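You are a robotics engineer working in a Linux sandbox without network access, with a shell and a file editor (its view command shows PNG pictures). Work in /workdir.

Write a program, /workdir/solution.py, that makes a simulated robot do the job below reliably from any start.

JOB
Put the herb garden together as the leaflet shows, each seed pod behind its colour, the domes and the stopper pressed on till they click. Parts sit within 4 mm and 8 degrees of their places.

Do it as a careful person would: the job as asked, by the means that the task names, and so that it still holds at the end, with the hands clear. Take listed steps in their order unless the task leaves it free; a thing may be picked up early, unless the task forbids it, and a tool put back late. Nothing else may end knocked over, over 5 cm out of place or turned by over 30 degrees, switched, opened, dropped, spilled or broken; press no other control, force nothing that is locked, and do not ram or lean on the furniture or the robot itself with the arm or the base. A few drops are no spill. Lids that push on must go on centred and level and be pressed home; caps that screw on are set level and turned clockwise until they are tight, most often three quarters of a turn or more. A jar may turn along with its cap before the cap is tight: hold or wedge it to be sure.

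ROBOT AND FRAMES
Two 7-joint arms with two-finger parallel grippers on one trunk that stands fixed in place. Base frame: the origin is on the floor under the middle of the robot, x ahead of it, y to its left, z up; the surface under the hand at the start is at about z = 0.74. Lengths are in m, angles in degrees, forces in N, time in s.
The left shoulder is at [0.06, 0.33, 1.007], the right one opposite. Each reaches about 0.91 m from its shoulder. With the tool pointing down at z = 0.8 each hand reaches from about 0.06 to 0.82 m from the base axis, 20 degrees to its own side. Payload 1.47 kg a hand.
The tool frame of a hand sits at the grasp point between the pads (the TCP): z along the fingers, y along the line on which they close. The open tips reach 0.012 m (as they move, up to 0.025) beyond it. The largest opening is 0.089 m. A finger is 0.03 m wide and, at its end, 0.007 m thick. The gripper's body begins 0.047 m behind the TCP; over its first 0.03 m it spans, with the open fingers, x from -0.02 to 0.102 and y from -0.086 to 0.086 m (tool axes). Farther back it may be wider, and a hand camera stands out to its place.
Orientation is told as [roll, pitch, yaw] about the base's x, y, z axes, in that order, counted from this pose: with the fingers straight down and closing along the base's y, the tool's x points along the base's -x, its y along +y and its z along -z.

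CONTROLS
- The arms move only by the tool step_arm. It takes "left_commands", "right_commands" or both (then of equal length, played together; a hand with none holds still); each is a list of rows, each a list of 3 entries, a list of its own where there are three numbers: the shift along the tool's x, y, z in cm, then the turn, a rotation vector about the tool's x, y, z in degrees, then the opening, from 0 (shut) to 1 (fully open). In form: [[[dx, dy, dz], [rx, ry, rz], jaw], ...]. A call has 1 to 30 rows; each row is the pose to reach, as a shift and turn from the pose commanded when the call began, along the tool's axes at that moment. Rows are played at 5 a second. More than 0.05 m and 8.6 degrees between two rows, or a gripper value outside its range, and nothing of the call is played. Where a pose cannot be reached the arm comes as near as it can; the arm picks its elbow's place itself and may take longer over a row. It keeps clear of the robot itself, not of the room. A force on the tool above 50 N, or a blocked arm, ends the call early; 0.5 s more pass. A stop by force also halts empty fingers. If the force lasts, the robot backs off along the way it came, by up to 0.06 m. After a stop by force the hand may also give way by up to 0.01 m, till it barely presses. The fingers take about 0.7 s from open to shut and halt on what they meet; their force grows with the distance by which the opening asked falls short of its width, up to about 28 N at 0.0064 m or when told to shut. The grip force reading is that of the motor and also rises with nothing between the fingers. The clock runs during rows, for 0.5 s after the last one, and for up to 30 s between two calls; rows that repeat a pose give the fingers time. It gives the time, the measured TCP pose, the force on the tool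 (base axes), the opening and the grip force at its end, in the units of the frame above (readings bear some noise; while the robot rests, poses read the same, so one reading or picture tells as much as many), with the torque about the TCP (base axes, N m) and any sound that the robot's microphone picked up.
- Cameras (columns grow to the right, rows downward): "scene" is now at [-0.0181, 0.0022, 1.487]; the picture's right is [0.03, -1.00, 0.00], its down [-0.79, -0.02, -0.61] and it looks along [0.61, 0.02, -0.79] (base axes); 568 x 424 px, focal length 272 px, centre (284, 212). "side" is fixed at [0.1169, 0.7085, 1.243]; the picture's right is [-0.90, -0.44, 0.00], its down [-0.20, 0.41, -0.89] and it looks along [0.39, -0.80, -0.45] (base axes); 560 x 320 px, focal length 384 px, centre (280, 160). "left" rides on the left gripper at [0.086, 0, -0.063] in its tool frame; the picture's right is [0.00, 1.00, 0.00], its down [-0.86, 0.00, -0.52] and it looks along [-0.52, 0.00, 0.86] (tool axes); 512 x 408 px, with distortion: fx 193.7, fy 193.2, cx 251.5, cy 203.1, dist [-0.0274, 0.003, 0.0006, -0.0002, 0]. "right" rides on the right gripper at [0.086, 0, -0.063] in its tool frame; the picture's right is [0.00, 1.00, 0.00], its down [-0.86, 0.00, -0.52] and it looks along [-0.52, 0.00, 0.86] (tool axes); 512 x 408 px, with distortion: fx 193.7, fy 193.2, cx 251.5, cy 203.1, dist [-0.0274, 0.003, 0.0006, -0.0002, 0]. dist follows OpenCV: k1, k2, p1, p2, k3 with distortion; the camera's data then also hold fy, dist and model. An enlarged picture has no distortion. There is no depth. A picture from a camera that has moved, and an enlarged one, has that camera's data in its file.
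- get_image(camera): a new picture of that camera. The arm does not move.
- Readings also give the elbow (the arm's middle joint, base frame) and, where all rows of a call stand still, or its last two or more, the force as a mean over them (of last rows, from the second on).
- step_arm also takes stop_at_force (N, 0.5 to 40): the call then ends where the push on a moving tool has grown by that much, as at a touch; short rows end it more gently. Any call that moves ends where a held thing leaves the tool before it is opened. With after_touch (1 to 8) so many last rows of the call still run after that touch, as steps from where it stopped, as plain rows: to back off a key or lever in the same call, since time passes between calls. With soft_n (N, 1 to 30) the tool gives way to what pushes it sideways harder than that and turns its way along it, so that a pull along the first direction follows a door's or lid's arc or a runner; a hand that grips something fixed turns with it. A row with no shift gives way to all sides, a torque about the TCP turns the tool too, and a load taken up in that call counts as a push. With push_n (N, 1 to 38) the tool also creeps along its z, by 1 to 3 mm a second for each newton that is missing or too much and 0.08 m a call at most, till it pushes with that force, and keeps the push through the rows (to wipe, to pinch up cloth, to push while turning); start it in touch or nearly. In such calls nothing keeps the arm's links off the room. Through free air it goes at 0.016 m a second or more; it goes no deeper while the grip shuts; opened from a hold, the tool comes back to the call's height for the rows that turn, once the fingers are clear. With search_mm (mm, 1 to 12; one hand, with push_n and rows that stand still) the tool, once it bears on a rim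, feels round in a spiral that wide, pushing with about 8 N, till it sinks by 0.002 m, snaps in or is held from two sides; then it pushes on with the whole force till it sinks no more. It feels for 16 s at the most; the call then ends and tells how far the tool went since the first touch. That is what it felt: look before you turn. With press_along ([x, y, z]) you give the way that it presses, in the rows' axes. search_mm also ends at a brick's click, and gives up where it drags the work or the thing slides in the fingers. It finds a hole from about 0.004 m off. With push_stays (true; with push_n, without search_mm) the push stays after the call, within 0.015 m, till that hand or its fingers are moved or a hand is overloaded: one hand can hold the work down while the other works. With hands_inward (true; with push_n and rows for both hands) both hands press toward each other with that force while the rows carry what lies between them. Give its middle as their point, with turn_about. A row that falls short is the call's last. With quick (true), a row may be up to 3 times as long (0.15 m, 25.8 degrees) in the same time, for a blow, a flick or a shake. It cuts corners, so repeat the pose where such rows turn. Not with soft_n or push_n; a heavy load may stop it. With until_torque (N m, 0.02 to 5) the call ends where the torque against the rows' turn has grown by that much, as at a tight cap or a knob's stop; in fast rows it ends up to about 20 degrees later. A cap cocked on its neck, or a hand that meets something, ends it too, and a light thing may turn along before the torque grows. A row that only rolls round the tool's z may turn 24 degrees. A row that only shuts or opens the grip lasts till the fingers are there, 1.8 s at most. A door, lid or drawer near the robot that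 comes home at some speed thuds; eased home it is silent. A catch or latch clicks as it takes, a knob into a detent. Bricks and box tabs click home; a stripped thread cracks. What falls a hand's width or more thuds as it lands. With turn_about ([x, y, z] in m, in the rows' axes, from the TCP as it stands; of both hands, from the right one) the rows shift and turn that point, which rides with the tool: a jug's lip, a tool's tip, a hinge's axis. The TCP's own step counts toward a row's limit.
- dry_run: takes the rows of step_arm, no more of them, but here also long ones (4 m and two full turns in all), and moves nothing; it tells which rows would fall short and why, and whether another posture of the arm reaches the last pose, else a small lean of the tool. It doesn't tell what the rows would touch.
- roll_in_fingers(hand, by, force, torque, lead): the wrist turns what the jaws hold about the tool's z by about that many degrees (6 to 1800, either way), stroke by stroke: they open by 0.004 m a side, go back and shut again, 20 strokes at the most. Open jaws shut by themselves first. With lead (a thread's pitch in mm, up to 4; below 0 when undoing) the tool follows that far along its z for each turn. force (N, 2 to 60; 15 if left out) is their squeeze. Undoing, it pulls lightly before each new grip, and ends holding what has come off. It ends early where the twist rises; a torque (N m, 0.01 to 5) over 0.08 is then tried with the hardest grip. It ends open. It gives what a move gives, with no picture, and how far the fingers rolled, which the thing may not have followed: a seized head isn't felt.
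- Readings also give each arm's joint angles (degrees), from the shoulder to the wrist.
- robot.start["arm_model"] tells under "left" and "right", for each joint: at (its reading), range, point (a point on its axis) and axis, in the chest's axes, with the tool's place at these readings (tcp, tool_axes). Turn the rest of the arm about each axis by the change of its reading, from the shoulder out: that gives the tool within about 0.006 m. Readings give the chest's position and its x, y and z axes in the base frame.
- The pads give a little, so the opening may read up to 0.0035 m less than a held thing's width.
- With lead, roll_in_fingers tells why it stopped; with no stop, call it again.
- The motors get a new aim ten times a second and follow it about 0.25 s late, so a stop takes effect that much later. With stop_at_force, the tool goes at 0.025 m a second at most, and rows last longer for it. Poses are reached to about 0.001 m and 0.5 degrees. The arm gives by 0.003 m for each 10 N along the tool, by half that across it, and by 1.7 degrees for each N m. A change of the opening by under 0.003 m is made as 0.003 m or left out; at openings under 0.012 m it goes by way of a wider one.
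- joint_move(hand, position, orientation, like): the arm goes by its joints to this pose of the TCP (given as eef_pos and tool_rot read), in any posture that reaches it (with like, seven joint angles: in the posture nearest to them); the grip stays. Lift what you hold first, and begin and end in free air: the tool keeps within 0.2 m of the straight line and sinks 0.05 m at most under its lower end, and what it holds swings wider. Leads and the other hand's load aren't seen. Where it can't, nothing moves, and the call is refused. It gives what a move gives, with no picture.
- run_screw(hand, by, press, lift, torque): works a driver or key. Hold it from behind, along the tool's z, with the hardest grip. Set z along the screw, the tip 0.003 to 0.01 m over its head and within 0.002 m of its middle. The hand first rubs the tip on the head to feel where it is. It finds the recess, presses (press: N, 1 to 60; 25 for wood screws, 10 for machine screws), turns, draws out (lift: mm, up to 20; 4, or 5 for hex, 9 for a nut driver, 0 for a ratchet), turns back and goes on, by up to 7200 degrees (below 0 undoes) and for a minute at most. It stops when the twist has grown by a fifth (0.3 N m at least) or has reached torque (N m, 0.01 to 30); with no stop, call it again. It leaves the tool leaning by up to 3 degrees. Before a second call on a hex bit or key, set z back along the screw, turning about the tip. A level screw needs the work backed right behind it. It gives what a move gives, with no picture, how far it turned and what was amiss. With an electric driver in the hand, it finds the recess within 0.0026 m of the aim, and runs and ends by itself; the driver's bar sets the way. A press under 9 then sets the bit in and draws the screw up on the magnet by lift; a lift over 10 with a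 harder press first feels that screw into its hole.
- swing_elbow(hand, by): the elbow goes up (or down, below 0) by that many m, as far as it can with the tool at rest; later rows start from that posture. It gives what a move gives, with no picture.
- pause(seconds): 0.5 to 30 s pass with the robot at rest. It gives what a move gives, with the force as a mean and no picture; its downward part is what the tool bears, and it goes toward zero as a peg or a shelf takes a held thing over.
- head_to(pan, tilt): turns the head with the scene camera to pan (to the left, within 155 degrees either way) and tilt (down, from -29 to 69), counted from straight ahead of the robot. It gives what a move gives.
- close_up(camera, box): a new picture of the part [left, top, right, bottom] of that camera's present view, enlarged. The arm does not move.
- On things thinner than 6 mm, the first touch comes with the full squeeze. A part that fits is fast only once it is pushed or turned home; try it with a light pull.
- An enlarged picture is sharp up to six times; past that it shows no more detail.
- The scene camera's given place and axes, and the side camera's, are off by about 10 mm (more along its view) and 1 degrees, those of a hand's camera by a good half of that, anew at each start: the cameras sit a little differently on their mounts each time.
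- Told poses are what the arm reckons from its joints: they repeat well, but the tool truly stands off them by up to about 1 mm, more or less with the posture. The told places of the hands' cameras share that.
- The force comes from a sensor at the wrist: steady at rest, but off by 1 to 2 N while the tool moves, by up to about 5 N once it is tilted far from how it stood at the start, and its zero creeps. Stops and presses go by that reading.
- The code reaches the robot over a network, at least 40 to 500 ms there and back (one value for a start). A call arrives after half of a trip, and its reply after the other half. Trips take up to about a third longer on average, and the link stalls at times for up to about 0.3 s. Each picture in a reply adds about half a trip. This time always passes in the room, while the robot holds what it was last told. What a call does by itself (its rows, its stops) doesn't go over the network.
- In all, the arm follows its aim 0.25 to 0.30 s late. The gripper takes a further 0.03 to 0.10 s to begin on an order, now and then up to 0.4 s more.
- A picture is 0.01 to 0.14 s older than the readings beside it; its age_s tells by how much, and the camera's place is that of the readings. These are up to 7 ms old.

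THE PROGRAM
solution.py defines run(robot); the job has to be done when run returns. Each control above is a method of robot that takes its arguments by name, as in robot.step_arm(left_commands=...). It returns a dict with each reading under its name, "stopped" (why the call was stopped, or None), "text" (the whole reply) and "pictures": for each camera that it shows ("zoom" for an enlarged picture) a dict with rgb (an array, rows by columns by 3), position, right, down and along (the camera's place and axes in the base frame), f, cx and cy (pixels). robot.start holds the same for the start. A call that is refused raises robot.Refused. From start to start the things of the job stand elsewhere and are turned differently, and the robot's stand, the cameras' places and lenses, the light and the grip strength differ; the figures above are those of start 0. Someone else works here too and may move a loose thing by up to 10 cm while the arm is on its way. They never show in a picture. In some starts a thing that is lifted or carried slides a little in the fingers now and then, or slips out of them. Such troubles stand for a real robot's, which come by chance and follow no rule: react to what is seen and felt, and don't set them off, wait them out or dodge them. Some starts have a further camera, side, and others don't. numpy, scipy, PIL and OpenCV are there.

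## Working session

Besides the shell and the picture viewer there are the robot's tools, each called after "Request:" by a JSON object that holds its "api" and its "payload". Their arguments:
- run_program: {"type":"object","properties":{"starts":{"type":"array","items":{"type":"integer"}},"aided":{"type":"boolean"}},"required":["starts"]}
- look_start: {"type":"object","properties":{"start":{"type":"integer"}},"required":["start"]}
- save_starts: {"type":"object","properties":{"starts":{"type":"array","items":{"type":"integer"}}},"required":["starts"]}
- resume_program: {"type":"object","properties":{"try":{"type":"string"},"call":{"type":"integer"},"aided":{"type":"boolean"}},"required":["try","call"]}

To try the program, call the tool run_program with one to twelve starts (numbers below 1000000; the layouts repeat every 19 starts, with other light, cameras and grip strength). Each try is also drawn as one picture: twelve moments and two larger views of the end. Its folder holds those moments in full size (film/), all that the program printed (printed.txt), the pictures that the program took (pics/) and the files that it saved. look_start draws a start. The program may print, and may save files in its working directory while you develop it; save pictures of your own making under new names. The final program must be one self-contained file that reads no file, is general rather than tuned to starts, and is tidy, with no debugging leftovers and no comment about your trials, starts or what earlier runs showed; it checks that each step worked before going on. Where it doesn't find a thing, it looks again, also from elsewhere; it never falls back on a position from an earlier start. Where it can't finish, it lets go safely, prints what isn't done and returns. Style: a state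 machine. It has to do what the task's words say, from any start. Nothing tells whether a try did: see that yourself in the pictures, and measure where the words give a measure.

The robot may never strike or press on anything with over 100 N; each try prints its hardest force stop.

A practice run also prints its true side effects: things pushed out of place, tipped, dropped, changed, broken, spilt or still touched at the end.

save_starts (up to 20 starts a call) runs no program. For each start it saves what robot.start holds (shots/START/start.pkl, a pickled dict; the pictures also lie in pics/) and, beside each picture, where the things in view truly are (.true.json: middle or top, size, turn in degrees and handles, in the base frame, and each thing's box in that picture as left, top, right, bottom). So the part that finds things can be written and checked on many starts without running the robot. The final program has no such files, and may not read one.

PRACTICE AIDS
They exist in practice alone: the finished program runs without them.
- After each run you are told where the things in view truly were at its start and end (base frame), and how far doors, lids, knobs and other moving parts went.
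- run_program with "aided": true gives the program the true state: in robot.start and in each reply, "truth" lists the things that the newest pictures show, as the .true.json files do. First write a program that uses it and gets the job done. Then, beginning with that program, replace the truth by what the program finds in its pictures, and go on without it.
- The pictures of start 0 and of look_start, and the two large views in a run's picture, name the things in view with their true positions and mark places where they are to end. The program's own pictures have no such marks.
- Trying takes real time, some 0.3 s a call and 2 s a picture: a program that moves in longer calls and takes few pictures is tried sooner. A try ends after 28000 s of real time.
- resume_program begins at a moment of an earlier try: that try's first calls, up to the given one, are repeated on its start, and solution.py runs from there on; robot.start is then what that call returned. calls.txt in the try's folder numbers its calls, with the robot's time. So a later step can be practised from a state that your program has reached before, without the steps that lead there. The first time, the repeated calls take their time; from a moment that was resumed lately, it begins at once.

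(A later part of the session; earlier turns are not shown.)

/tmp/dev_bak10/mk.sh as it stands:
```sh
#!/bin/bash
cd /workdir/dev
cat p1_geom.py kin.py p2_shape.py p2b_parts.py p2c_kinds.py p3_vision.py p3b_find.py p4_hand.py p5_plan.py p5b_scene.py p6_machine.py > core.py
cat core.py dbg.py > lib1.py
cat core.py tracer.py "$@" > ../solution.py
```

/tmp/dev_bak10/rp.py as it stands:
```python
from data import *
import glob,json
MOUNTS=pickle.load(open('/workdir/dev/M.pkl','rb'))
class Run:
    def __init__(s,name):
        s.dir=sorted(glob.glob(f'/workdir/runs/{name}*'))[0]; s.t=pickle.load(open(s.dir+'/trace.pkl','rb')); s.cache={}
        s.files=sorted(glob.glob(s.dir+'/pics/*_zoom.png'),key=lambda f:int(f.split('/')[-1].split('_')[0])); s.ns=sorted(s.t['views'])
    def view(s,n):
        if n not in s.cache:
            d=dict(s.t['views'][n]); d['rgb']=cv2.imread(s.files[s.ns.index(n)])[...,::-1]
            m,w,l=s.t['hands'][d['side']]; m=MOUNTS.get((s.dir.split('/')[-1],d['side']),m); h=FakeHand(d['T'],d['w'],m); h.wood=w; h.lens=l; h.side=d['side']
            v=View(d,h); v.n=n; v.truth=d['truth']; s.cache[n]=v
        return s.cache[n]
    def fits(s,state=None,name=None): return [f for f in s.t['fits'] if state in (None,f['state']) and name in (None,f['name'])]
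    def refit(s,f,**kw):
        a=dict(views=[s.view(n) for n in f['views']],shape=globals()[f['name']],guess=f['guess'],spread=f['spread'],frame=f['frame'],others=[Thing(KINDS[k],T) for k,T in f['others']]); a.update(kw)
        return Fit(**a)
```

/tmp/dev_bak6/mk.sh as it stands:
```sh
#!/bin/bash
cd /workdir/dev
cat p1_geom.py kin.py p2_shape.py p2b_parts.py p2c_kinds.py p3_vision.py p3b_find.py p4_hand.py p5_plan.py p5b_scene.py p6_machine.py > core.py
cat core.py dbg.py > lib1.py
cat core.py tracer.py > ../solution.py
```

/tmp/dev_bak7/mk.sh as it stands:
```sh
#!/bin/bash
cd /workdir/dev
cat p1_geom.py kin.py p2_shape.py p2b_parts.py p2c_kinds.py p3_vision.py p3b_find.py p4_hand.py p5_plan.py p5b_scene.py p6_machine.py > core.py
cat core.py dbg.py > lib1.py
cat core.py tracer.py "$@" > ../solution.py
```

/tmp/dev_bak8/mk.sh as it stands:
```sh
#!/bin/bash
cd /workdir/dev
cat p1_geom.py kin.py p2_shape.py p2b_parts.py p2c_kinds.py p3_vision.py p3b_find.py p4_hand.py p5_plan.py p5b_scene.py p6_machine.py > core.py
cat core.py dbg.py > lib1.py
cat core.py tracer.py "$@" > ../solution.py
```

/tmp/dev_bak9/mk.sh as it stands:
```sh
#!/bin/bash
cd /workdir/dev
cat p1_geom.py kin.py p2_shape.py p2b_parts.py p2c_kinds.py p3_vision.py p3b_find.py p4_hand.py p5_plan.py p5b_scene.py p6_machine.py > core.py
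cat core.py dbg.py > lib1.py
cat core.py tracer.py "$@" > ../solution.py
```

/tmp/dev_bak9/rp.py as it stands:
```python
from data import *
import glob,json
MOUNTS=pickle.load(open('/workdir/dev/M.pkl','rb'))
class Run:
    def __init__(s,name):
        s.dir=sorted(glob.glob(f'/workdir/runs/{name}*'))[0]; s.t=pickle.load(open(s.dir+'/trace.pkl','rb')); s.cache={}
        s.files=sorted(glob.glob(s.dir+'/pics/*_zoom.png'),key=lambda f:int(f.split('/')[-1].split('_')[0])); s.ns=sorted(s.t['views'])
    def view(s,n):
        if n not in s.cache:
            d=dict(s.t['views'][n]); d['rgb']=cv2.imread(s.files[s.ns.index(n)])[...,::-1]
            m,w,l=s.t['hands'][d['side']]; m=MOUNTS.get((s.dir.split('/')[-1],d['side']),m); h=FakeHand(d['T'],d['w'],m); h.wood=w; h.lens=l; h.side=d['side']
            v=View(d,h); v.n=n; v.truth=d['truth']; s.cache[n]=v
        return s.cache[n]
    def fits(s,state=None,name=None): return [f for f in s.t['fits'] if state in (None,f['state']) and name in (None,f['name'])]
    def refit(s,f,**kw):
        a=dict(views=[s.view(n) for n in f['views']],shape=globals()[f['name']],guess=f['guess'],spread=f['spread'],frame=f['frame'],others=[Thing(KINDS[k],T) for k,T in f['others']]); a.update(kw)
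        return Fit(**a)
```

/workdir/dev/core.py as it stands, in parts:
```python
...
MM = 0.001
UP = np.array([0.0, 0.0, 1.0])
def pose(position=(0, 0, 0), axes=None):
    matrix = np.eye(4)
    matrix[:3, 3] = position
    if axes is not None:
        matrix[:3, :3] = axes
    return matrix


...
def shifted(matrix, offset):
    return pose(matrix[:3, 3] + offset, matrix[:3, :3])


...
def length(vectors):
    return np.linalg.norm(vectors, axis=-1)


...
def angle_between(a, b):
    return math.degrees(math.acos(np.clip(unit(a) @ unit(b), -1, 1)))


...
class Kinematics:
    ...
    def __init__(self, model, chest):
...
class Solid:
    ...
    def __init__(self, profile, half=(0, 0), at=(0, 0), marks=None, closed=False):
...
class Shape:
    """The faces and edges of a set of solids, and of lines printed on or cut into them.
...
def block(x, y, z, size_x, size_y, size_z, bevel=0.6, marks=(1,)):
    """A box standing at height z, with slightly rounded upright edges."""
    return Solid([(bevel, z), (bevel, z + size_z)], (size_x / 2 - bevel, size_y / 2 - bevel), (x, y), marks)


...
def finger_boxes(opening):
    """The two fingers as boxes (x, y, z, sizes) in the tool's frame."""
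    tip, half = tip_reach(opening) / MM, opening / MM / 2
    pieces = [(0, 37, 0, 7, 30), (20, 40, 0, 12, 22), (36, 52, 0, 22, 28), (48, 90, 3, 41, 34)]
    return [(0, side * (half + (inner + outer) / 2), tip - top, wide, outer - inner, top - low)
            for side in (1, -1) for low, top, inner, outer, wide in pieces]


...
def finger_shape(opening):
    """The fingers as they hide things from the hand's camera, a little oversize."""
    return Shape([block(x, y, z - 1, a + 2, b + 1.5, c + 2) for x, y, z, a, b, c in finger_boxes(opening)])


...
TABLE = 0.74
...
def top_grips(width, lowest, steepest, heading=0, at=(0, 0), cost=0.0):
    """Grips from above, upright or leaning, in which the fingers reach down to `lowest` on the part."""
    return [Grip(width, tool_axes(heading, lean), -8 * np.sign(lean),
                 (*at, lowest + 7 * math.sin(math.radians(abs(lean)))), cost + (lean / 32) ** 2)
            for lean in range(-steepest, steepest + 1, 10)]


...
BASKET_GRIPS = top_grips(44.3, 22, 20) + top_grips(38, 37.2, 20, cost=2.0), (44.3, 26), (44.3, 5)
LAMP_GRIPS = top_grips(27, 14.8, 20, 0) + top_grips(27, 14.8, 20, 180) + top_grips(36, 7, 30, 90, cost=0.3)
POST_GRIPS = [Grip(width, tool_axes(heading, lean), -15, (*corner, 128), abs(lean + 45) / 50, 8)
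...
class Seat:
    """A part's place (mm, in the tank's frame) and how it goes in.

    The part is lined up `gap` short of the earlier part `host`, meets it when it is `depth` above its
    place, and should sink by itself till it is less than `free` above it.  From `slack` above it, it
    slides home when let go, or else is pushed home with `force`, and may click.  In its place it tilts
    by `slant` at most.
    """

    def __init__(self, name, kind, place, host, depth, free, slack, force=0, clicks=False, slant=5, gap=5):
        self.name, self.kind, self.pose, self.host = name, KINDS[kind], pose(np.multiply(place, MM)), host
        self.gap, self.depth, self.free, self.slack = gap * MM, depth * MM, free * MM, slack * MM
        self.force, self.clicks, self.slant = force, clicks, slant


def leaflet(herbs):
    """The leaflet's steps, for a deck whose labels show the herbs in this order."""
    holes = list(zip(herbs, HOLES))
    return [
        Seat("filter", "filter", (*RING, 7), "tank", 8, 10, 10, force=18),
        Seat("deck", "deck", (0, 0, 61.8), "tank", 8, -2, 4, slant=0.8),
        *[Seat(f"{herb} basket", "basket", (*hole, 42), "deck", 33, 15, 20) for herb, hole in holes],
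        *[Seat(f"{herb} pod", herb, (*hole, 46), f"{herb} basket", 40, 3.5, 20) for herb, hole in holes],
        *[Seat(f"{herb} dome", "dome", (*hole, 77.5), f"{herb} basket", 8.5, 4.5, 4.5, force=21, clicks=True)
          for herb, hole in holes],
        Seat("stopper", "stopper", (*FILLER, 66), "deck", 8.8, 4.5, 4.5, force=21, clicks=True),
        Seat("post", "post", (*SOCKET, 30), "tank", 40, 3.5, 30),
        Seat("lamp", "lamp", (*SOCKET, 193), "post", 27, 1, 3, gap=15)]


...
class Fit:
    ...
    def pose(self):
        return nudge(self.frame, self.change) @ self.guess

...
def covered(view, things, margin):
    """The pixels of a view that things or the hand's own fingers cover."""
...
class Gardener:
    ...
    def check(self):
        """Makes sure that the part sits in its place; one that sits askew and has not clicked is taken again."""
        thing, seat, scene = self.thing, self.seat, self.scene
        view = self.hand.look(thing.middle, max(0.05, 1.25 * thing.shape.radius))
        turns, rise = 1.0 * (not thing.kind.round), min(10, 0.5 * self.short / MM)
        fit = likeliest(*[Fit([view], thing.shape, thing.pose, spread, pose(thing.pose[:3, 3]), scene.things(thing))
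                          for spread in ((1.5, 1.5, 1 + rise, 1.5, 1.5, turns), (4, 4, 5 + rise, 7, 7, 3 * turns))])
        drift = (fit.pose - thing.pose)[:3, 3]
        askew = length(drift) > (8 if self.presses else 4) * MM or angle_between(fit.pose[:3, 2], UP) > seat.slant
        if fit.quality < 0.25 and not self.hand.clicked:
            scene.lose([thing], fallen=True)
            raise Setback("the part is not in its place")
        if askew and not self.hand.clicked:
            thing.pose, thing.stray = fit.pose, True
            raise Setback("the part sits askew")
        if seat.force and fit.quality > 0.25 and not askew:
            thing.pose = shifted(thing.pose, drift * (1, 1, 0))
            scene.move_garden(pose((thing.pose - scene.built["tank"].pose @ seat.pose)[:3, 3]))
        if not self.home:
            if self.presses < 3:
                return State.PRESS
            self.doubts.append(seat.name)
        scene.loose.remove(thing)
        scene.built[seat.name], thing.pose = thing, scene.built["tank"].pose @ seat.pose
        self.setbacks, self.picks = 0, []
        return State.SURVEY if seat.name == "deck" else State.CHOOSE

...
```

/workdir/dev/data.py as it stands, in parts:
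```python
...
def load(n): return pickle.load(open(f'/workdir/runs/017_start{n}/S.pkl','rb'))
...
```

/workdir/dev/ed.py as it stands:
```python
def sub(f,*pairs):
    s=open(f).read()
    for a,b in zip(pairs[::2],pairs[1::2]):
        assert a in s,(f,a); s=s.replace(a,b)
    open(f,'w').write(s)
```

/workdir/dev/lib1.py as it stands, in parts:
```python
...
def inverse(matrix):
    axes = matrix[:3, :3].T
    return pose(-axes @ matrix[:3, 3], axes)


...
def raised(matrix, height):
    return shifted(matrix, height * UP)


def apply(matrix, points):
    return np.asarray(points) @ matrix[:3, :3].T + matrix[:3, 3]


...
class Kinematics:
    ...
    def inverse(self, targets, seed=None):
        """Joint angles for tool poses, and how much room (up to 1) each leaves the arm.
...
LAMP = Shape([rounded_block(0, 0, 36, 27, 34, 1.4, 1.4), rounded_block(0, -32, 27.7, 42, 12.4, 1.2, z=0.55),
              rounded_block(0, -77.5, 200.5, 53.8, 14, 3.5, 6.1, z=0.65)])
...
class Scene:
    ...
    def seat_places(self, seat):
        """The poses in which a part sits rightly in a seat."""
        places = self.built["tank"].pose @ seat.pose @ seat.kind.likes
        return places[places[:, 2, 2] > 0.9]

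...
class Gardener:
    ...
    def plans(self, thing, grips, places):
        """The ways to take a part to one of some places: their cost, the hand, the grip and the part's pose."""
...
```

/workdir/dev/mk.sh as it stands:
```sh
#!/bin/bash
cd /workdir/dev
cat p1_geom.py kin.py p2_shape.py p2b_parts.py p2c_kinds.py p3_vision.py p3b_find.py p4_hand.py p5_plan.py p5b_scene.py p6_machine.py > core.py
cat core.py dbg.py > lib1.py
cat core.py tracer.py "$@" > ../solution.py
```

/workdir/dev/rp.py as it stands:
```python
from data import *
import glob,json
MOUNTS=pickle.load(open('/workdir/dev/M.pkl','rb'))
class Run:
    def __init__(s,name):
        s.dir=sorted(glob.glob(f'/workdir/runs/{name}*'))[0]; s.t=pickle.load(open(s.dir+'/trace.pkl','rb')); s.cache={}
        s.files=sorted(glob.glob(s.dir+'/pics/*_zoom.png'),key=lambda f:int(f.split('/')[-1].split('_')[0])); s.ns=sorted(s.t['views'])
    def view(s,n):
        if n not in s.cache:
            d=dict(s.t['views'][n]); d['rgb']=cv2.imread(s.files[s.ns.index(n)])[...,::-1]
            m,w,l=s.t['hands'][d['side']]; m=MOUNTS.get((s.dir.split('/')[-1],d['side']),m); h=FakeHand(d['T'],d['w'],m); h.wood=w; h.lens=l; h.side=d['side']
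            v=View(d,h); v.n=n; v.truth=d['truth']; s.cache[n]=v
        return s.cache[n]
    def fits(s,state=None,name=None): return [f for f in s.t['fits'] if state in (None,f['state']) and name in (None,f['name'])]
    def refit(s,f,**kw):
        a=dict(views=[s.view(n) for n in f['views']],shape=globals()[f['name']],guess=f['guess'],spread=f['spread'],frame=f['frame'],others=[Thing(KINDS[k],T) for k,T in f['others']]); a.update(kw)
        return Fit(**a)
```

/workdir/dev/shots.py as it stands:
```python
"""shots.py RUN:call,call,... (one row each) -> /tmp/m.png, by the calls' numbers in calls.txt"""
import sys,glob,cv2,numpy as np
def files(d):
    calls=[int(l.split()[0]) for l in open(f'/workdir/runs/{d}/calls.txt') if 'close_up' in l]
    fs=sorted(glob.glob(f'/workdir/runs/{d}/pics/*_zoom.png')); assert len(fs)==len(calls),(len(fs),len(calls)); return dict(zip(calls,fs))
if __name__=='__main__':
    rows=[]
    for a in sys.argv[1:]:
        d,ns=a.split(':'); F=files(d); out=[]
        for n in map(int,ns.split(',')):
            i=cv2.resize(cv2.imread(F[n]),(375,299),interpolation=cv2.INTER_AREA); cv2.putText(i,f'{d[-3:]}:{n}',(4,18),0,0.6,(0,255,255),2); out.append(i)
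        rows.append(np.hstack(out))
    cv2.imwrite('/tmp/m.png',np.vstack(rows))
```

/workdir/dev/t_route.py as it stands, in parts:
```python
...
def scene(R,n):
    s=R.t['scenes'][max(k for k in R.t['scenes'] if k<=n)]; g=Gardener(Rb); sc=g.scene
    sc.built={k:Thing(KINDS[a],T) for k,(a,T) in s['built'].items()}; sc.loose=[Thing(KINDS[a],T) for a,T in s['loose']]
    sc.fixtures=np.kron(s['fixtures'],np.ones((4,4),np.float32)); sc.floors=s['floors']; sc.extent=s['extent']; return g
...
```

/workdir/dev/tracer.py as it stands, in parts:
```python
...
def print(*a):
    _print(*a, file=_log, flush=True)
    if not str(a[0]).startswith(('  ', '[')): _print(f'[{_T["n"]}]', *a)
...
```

```bash
cd /workdir/dev; cat > e38.py <<'E'
from t_route import *
import glob,os,sys
for name in sys.argv[1:]:
    R=Run(name); ks=[k for k,s in sorted(R.t['scenes'].items()) if 'post' in s['built'] and 'lamp' not in s['built']]
    g=scene(R,ks[0]); g.seat=g.scene.seats[-1]; th=g.scene.loose[0]; g.hand=g.hands[1]; g.hand.joints=np.array([30,20,0,80,0,70,0.])
    pl=sorted(g.plans(th,th.kind.grips,g.scene.seat_places(g.seat)),key=lambda p:p[0]); out=[]
    for w in (27,36):
        for p in [p for p in pl if abs(p[3].width*1000-w)<1][:2]:
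            T=p[4]@p[3].tool; A=g.scene.seat_places(g.seat)[0]@p[3].tool; (j,r),(j2,r2)=[p[2].arm.inverse([X]) for X in (T,raised(A,0.06))]
            out.append(f"w{w} c{p[0]:.2f} {p[2].side[0]} lean{math.degrees(math.asin(T[2,0])):.0f} room {r[0]:.2f},{r2[0]:.2f} j7 {j[0,6]:.0f}>{j2[0,6]:.0f}")
    print(name[-3:],'L',int(name.split('start')[1])%19,*out,sep=' | ')
E
python3 e38.py 039_start100 039_start104 039_start105 040_start108 039_start106 040_start114 040_start109
cat > e39.py <<'E'
from rp import *
for name in ('036_start51','036_start67','037_start62','037_start66','038_start74','038_start85','036_start46','036_start53'):
    R=Run(name); out=[]; fits={}
    for f in R.t['fits']:
        if f['name']=='LAMP' and f['state'] in('align','check'): fits.setdefault(f['n'],[]).append(f)
    for n,fs in fits.items():
        t=[x for x in R.t['views'][n]['truth'] if 'grow lamp' in x['name']]
        if t:
            f=max(zip(fs,(1,1.1,1.3)),key=lambda a:a[0]['q']/a[1])[0]; P=f['pose']
            out.append(f"{f['state'][0]} true tilt {t[0]['tilt']} span {(t[0]['foot_top_z'][1]-t[0]['foot_top_z'][0])*1000:.0f} fit {math.degrees(math.asin(P[2,1])):.1f} dz {(apply(P,LAMP.middle)[2]-t[0]['centre'][2])*1000:.1f}")
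    print(name,*out,sep=' | ')
E
python3 e39.py
```

```text
100 | L | 5 | w27 c1.04 r lean-20 room 1.00,0.46 j7 -1>-97 | w27 c1.10 r lean-10 room 1.00,0.24 j7 -1>-102 | w36 c0.80 r lean10 room 1.00,0.79 j7 103>-16 | w36 c1.05 r lean20 room 1.00,1.00 j7 117>-20
104 | L | 9 | w27 c1.13 r lean-20 room 1.00,0.41 j7 -0>-115 | w27 c2.60 r lean20 room -0.03,0.41 j7 170>65 | w36 c1.09 r lean20 room 1.00,0.86 j7 113>-40 | w36 c1.51 r lean10 room 1.00,0.22 j7 102>-35
105 | L | 10 | w27 c0.64 r lean-10 room 1.00,0.57 j7 -12>-152 | w27 c0.64 r lean0 room 1.00,0.48 j7 -15>-155 | w36 c0.65 r lean0 room 1.00,1.00 j7 75>-65 | w36 c0.72 r lean-10 room 1.00,1.00 j7 62>-61
108 | L | 13 | w27 c1.07 r lean-10 room 0.49,0.96 j7 154>3 | w27 c1.17 r lean0 room 0.33,1.00 j7 159>3 | w36 c0.67 r lean0 room 1.00,1.00 j7 76>-87 | w36 c0.74 r lean-10 room 1.00,1.00 j7 63>-81
106 | L | 11 | w27 c0.27 r lean0 room 1.00,1.00 j7 -2>78 | w27 c0.36 r lean-10 room 1.00,1.00 j7 -1>72 | w36 c1.63 r lean0 room 1.00,0.07 j7 88>167 | w36 c1.66 r lean-10 room 1.00,0.11 j7 74>166
114 | L | 0 | w27 c0.64 r lean10 room 1.00,0.52 j7 -17>-70 | w27 c0.71 r lean20 room 1.00,0.78 j7 -32>-77 | w36 c1.00 r lean20 room 1.00,1.00 j7 110>30 | w36 c1.01 r lean10 room 1.00,0.88 j7 94>26
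109 | L | 14 | w27 c0.62 r lean20 room 1.00,0.87 j7 8>9 | w27 c1.49 r lean10 room 1.00,0.03 j7 5>8
036_start51 | a true tilt 1 span 37 fit 0.1 dz 0.8 | a true tilt 1 span 36 fit 0.2 dz -0.6 | a true tilt 2 span 39 fit 0.7 dz 1.7 | a true tilt 1 span 36 fit -0.2 dz 1.6 | c true tilt 2 span 39 fit 1.3 dz 0.7
036_start67 | a true tilt 1 span 37 fit 0.1 dz 0.2 | a true tilt 1 span 36 fit 0.1 dz 0.9 | c true tilt 2 span 39 fit 1.7 dz 1.0
037_start62 | a true tilt 0 span 35 fit -0.4 dz 0.1 | a true tilt 0 span 34 fit -0.4 dz 0.5 | a true tilt 0 span 34 fit -0.4 dz 0.2 | c true tilt 2 span 38 fit 1.6 dz 0.2
037_start66 | a true tilt 2 span 40 fit 0.0 dz -2.6 | a true tilt 2 span 39 fit -0.0 dz -3.2 | a true tilt 2 span 39 fit -0.4 dz -3.2 | c true tilt 2 span 38 fit 1.8 dz -0.1
038_start74 | a true tilt 0 span 34 fit -0.1 dz 1.0 | a true tilt 1 span 37 fit 0.5 dz -0.1 | a true tilt 1 span 37 fit 0.6 dz -0.0 | c true tilt 2 span 38 fit 2.0 dz 0.6
038_start85 | a true tilt 1 span 36 fit -0.1 dz 1.8 | a true tilt 1 span 36 fit -0.7 dz 1.4 | a true tilt 1 span 36 fit -0.6 dz 1.9 | c true tilt 2 span 39 fit 1.7 dz 0.4
036_start46 | a true tilt 0 span 34 fit 0.2 dz 0.4 | a true tilt 0 span 35 fit -0.3 dz 0.8 | a true tilt 0 span 35 fit -0.5 dz 1.3 | c true tilt 2 span 39 fit 1.7 dz -0.6
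036_start53 | a true tilt 11 span 62 fit 9.9 dz 1.2 | a true tilt 1 span 37 fit 0.3 dz 2.1 | a true tilt 1 span 37 fit 0.0 dz 1.3 | a true tilt 1 span 37 fit 0.1 dz 0.2 | c true tilt 2 span 39 fit 2.4 dz 0.2
```

```bash
cd /workdir/dev; python3 - <<'E'
from ed import sub
sub('p2c_kinds.py','top_grips(36, 7, 30, 90, cost=0.3)','top_grips(36, 7, 30, 90, cost=1.2)',
'''    slides home when let go, or else is pushed home with `force`, and may click.  In its place it tilts
    by `slant` at most.
''','''    may be let go to slide home, or else is pushed home with `force`, and may click.  In its place it
    tilts by `slant` at most, and shows no more than `proud` too high.
''',
'''    def __init__(self, name, kind, place, host, depth, free, slack, force=0, clicks=False, slant=5, gap=5):
''','''    def __init__(self, name, kind, place, host, depth, free, slack, force=0, clicks=False, slant=5, proud=10, gap=5):
''',
'self.force, self.clicks, self.slant = force, clicks, slant','self.force, self.clicks, self.slant, self.proud = force, clicks, slant, proud * MM',
'"post", 27, 1, 3, gap=15)','"post", 27, 1, 10, proud=2, gap=15)')
sub('p6_machine.py','''        askew = length(drift) > (8 if self.presses else 4) * MM or angle_between(fit.pose[:3, 2], UP) > seat.slant
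''','''        askew = (length(drift) > (8 if self.presses else 4) * MM or angle_between(fit.pose[:3, 2], UP) > seat.slant
                 or fit.pose[2, 3] > TABLE + seat.pose[2, 3] + seat.proud)
''')
E
./mk.sh; awk 'length > 120' core.py; cp core.py ../solution.py
cat > e40.py <<'E'
import pickle,glob,numpy as np,collections
Z={'FILTER':7,'DECK':61.8,'BASKET':42,'POD':46,'DOME':77.5,'STOPPER':66,'POST':30,'LAMP':193}; o=collections.defaultdict(list)
for d in sorted(glob.glob('/workdir/runs/03[69]_*')+glob.glob('/workdir/runs/04[01]_*')):
    if '040_start110' in d: continue
    seen=set()
    for f in pickle.load(open(d+'/trace.pkl','rb'))['fits']:
        if f['state']=='check' and f['n'] not in seen: seen.add(f['n']); o[f['name']].append(f['pose'][2,3]*1000-740-Z[f['name']])
for k,v in o.items(): v=np.sort(v); print(k,len(v),v[:2].round(1),np.median(v).round(1),v[-4:].round(1))
E
python3 e40.py; for r in 043_start133 043_start134; do awk '{k=substr($4,1,1); if($4=="close_up") printf "[%s] ",$1; else if ($1<200||$1>400) printf "%s",k}' ../runs/$r/calls.txt; echo; done
```

```text
FILTER 62 [-0.8 -0.8] -0.1 [1.8 2.9 2.9 2.9]
DECK 31 [-0.2 -0.1] 0.3 [0.4 0.5 0.5 0.7]
BASKET 93 [-0.8 -0.8] -0.1 [0.7 0.7 0.8 0.8]
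POD 93 [-0.7 -0.4] 0.2 [0.9 1.  1.1 1.1]
DOME 119 [-1.5 -1.3] -0.3 [0.9 0.9 1.  1.3]
STOPPER 46 [-0.2 -0.1] 0.9 [2.1 2.3 2.5 2.7]
POST 31 [-0.9 -0.6] 0.2 [0.8 1.  1.3 1.5]
LAMP 32 [-1.3 -1.1] -0.3 [0.4 0.4 1.5 5.1]
jsjs[5] js[8] js[11] js[14] js[17] js[20] js[23] jsjs[28] js[31] jjs[35] js[38] js[41] js[44] js[47] js[50] js[53] jsjs[58] js[61] js[64] ss[67] ssssjjs[75] ss[78] s[80] ssssss[87] js[90] ss[93] ssssjs[100] ss[103] s[105] ssssss[112] sssssss[120] js[123] ss[126] ssssjs[133] ss[136] s[138] ssssss[145] js[148] js[151] jsjs[156] js[159] jsjs[164] ssjs[169] js[172] jsjs[177] js[180] jsjs[185] ss[188] ssssjs[195] ss[198] s[203] [206] [209] [216] [219] [224] [227] [230] [237] [240] [245] [250] [253] [260] [263] [268] [271] [274] [281] [284] [289] [292] [295] [302] [305] [307] [309] [314] [317] [320] [327] [330] [337] [340] [343] [350] [353] [360] [363] [366] [373] [376] [378] [385] [388] [391] [398] [401] s[403] ssssss[410] js[413] ss[416] ssjs[421] js[424] jsjs[429] js[432] jsjs[437] ss[440] ssssjs[447] ssss[452] ss[455] s[457] ssss[462] sjs[466] ss[469] ssssjs[476] ss[479] s[481] s[483] ssss[488] js
jsjs[5] js[8] js[11] js[14] js[17] js[20] js[23] jsjs[28] js[31] js[34] js[37] js[40] js[43] js[46] js[49] js[52] jsjs[57] js[60] js[63] ss[66] ssssjs[73] ss[76] ssssss[83] sssssss[91] js[94] ss[97] ssssjs[104] ss[107] s[109] sssssssjs[119] ss[122] s[124] ssssss[131] js[134] js[137] jsjs[142] js[145] jsjs[150] ss[153] ssssjs[160] ss[163] ssss[168] js[171] ss[174] ssssjs[181] ss[184] ssss[189] js[192] ss[195] ssss[202] [205] [210] [213] [216] [223] [226] [231] [234] [237] [244] [247] [252] [255] [258] [265] [268] [273] [276] [279] [286] [289] [296] [299] [302] [309] [312] [319] [327] [330] [333] [340] [343] [350] [358] [361] [364] [371] [374] [381] [385] [388] [395] [400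] ss[403] ssss[408] sjsjs[414] ss[417] ssssjs[424] ss[427] ssss[432] js
```

```bash
cd /workdir/dev; python3 - <<'E'
from ed import sub
sub('p2c_kinds.py','''In its place it
    tilts by `slant` at most, and shows no more than `proud` too high.
''','''In its place it
    tilts by `slant` at most.
''',' slant=5, proud=10, gap=5',' slant=5, gap=5',
'self.force, self.clicks, self.slant, self.proud = force, clicks, slant, proud * MM','self.force, self.clicks, self.slant = force, clicks, slant','10, proud=2, gap','10, gap')
sub('p6_machine.py','''        askew = (length(drift) > (8 if self.presses else 4) * MM or angle_between(fit.pose[:3, 2], UP) > seat.slant
                 or fit.pose[2, 3] > TABLE + seat.pose[2, 3] + seat.proud)
''','''        askew = length(drift) > (8 if self.presses else 4) * MM or angle_between(fit.pose[:3, 2], UP) > seat.slant
        askew |= self.home and fit.pose[2, 3] > TABLE + seat.pose[2, 3] + 2.3 * MM
''')
E
./mk.sh; cp core.py ../solution.py; grep -h "check    FILTER" ../runs/039*/log.txt ../runs/041*/log.txt | awk '{print $1,$4,$6,$7,$8,$9}' | uniq -w3 | tr '\n' '|' | cut -c1-1500; python3 shots.py 043_start133:75,80,87,93 043_start133:105,112,413,416 043_start134:104,109,124,131 && echo made; sed -n '80,87p' ../runs/043_start133/calls.txt | tr '\n' '|';  sed -n '109,119p' ../runs/043_start134/calls.txt | tr '\n' '|'
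```

```text
84 q0.73 d[ 0.68 0.55 -0.81|92 q0.75 d[ 1.46 -0.86 -0.87|86 q0.69 d[ 0.15 0.95 -0.71|94 q0.69 d[ 1.73 -1.63 -0.68|84 q0.75 d[ 0.38 -0.71 -0.9|92 q0.76 d[ 2.89 -1.79 -0.54|109 q0.77 d[ 0.2 -0.67 0.19|117 q0.78 d[ 2.71 -1.74 0.33|86 q0.62 d[ 0.05 0.65 -0.49|94 q0.66 d[ 1.97 -1.35 -0.97|85 q0.69 d[-0.25 0.78 0.76 0.66|93 q0.69 d[ 1.87 -1.84 0.43|87 q0.74 d[-0.62 -0.58 0.47 -0.45|95 q0.76 d[ 2.15 -0.98 0.52|84 q0.75 d[-0.51 1.32 -0.2 1.2|92 q0.75 d[ 1.68 -2.25 -0.83|87 q0.67 d[-0.61 0.93 1.25 1.1|95 q0.70 d[ 1.84 -2.2 1.2|83 q0.77 d[ 0.06 -0.26 3.14|91 q0.82 d[-0.91 0.48 1.15 1.84|83 q0.69 d[-0.35 -1.17 0.12 -0.84|91 q0.69 d[ 2.16 -0.86 0.13|88 q0.69 d[ 0.01 1.2 1.14|96 q0.73 d[ 1.98 -1.49 0.75|84 q0.65 d[ 0.14 0.37 -0.42|92 q0.65 d[ 2.16 -1.27 -0.86|86 q0.80 d[ 0.82 0.28 1.26|94 q0.76 d[ 0.18 -0.77 -0.61|87 q0.75 d[ 0.01 -0.68 0.75|95 q0.76 d[ 2.8 -1.47 0.88|86 q0.76 d[ 0.08 -0.62 3.34|95 q0.72 d[-0.68 -0.85 1.38 -0.83|
made
80 173.4 s close_up|81 175.3 s step_arm|82 176.8 s step_arm|83 179.7 s step_arm|84 182.2 s step_arm|85 183.6 s step_arm|86 185.5 s step_arm|87 185.9 s close_up|109 230.5 s close_up|110 232.6 s step_arm|111 234.2 s step_arm|112 237.1 s step_arm|113 239.7 s step_arm|114 241.7 s step_arm|115 242.8 s step_arm|116 244.3 s step_arm|117 245.6 s joint_move|118 247.3 s step_arm|119 247.9 s close_up|
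```

View /tmp/m.png

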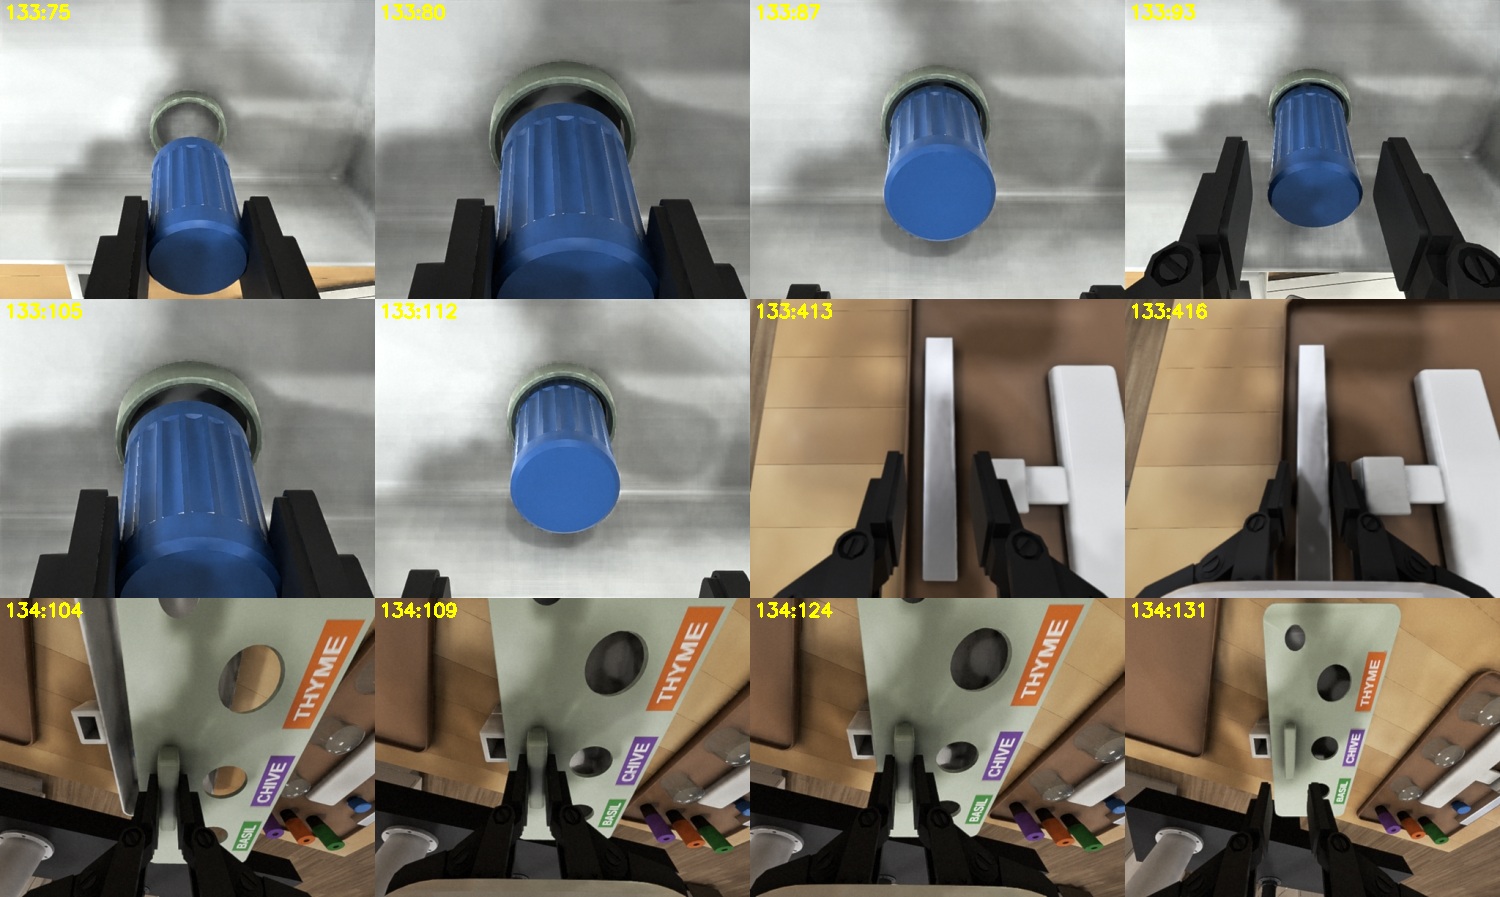

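```bash
cd /workdir/dev; python3 - <<'E'
from ed import sub
sub('p6_machine.py','''        drift = (fit.pose - thing.pose)[:3, 3]
        askew = length(drift) > (8 if self.presses else 4) * MM or angle_between(fit.pose[:3, 2], UP) > seat.slant
        askew |= self.home and fit.pose[2, 3] > TABLE + seat.pose[2, 3] + 2.3 * MM
''','''        drift, height = (fit.pose - thing.pose)[:3, 3] * (1, 1, 0), fit.pose[2, 3] - TABLE - seat.pose[2, 3]
        askew = (length(drift) > (8 if self.presses else 4) * MM or angle_between(fit.pose[:3, 2], UP) > seat.slant
                 or not -4 * MM < height < (2.3 * MM if self.home else min(seat.slack, 7 * MM)))
''','shifted(thing.pose, drift * (1, 1, 0))','shifted(thing.pose, drift)')
sub('p2b_parts.py','''    """The fingers as they hide things from the hand's camera, a little oversize."""
    return Shape([block(x, y, z - 1, a + 2, b + 1.5, c + 2) for x, y, z, a, b, c in finger_boxes(opening)])
''','''    """The fingers and the palm as they hide things from the hand's camera, a little oversize."""
    boxes = finger_boxes(opening) + [(0, 0, -60, 60, 90, 13)]
    return Shape([block(x, y, z - 1, a + 2, b + 1.5, c + 2) for x, y, z, a, b, c in boxes])
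''')
E
./mk.sh; cp core.py ../solution.py
cat > e41.py <<'E'
from rp import *
out=[]
for name,kind in (('041_start110','DECK'),('041_start110','LAMP'),('041_start117','DECK'),('041_start120','DECK'),('041_start117','LAMP'),('041_start122','DECK')):
    R=Run(name); n=[f['n'] for f in R.t['fits'] if f['name']==kind and f['state']=='grasp'][0]; v=R.view(n)
    im=np.clip(v.image,0,255).astype('u1')[...,::-1].copy(); m=covered(v,[],0).astype('u1')
    cv2.drawContours(im,cv2.findContours(m,cv2.RETR_LIST,cv2.CHAIN_APPROX_NONE)[0],-1,(0,0,255),1); out.append(im[200:,6:506])
cv2.imwrite('/tmp/m.png',np.vstack([np.hstack(out[:3]),np.hstack(out[3:])]))
E
python3 e41.py && echo made
```

```text
made
```

View /tmp/m.png

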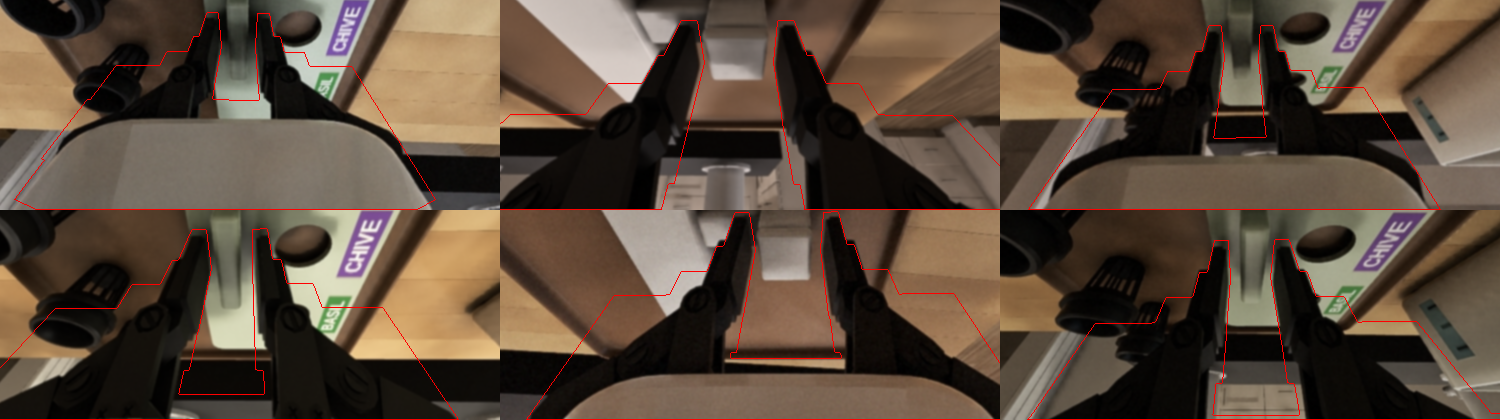

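```bash
cd /workdir/dev; ./mk.sh
```

```text
(no output)
```

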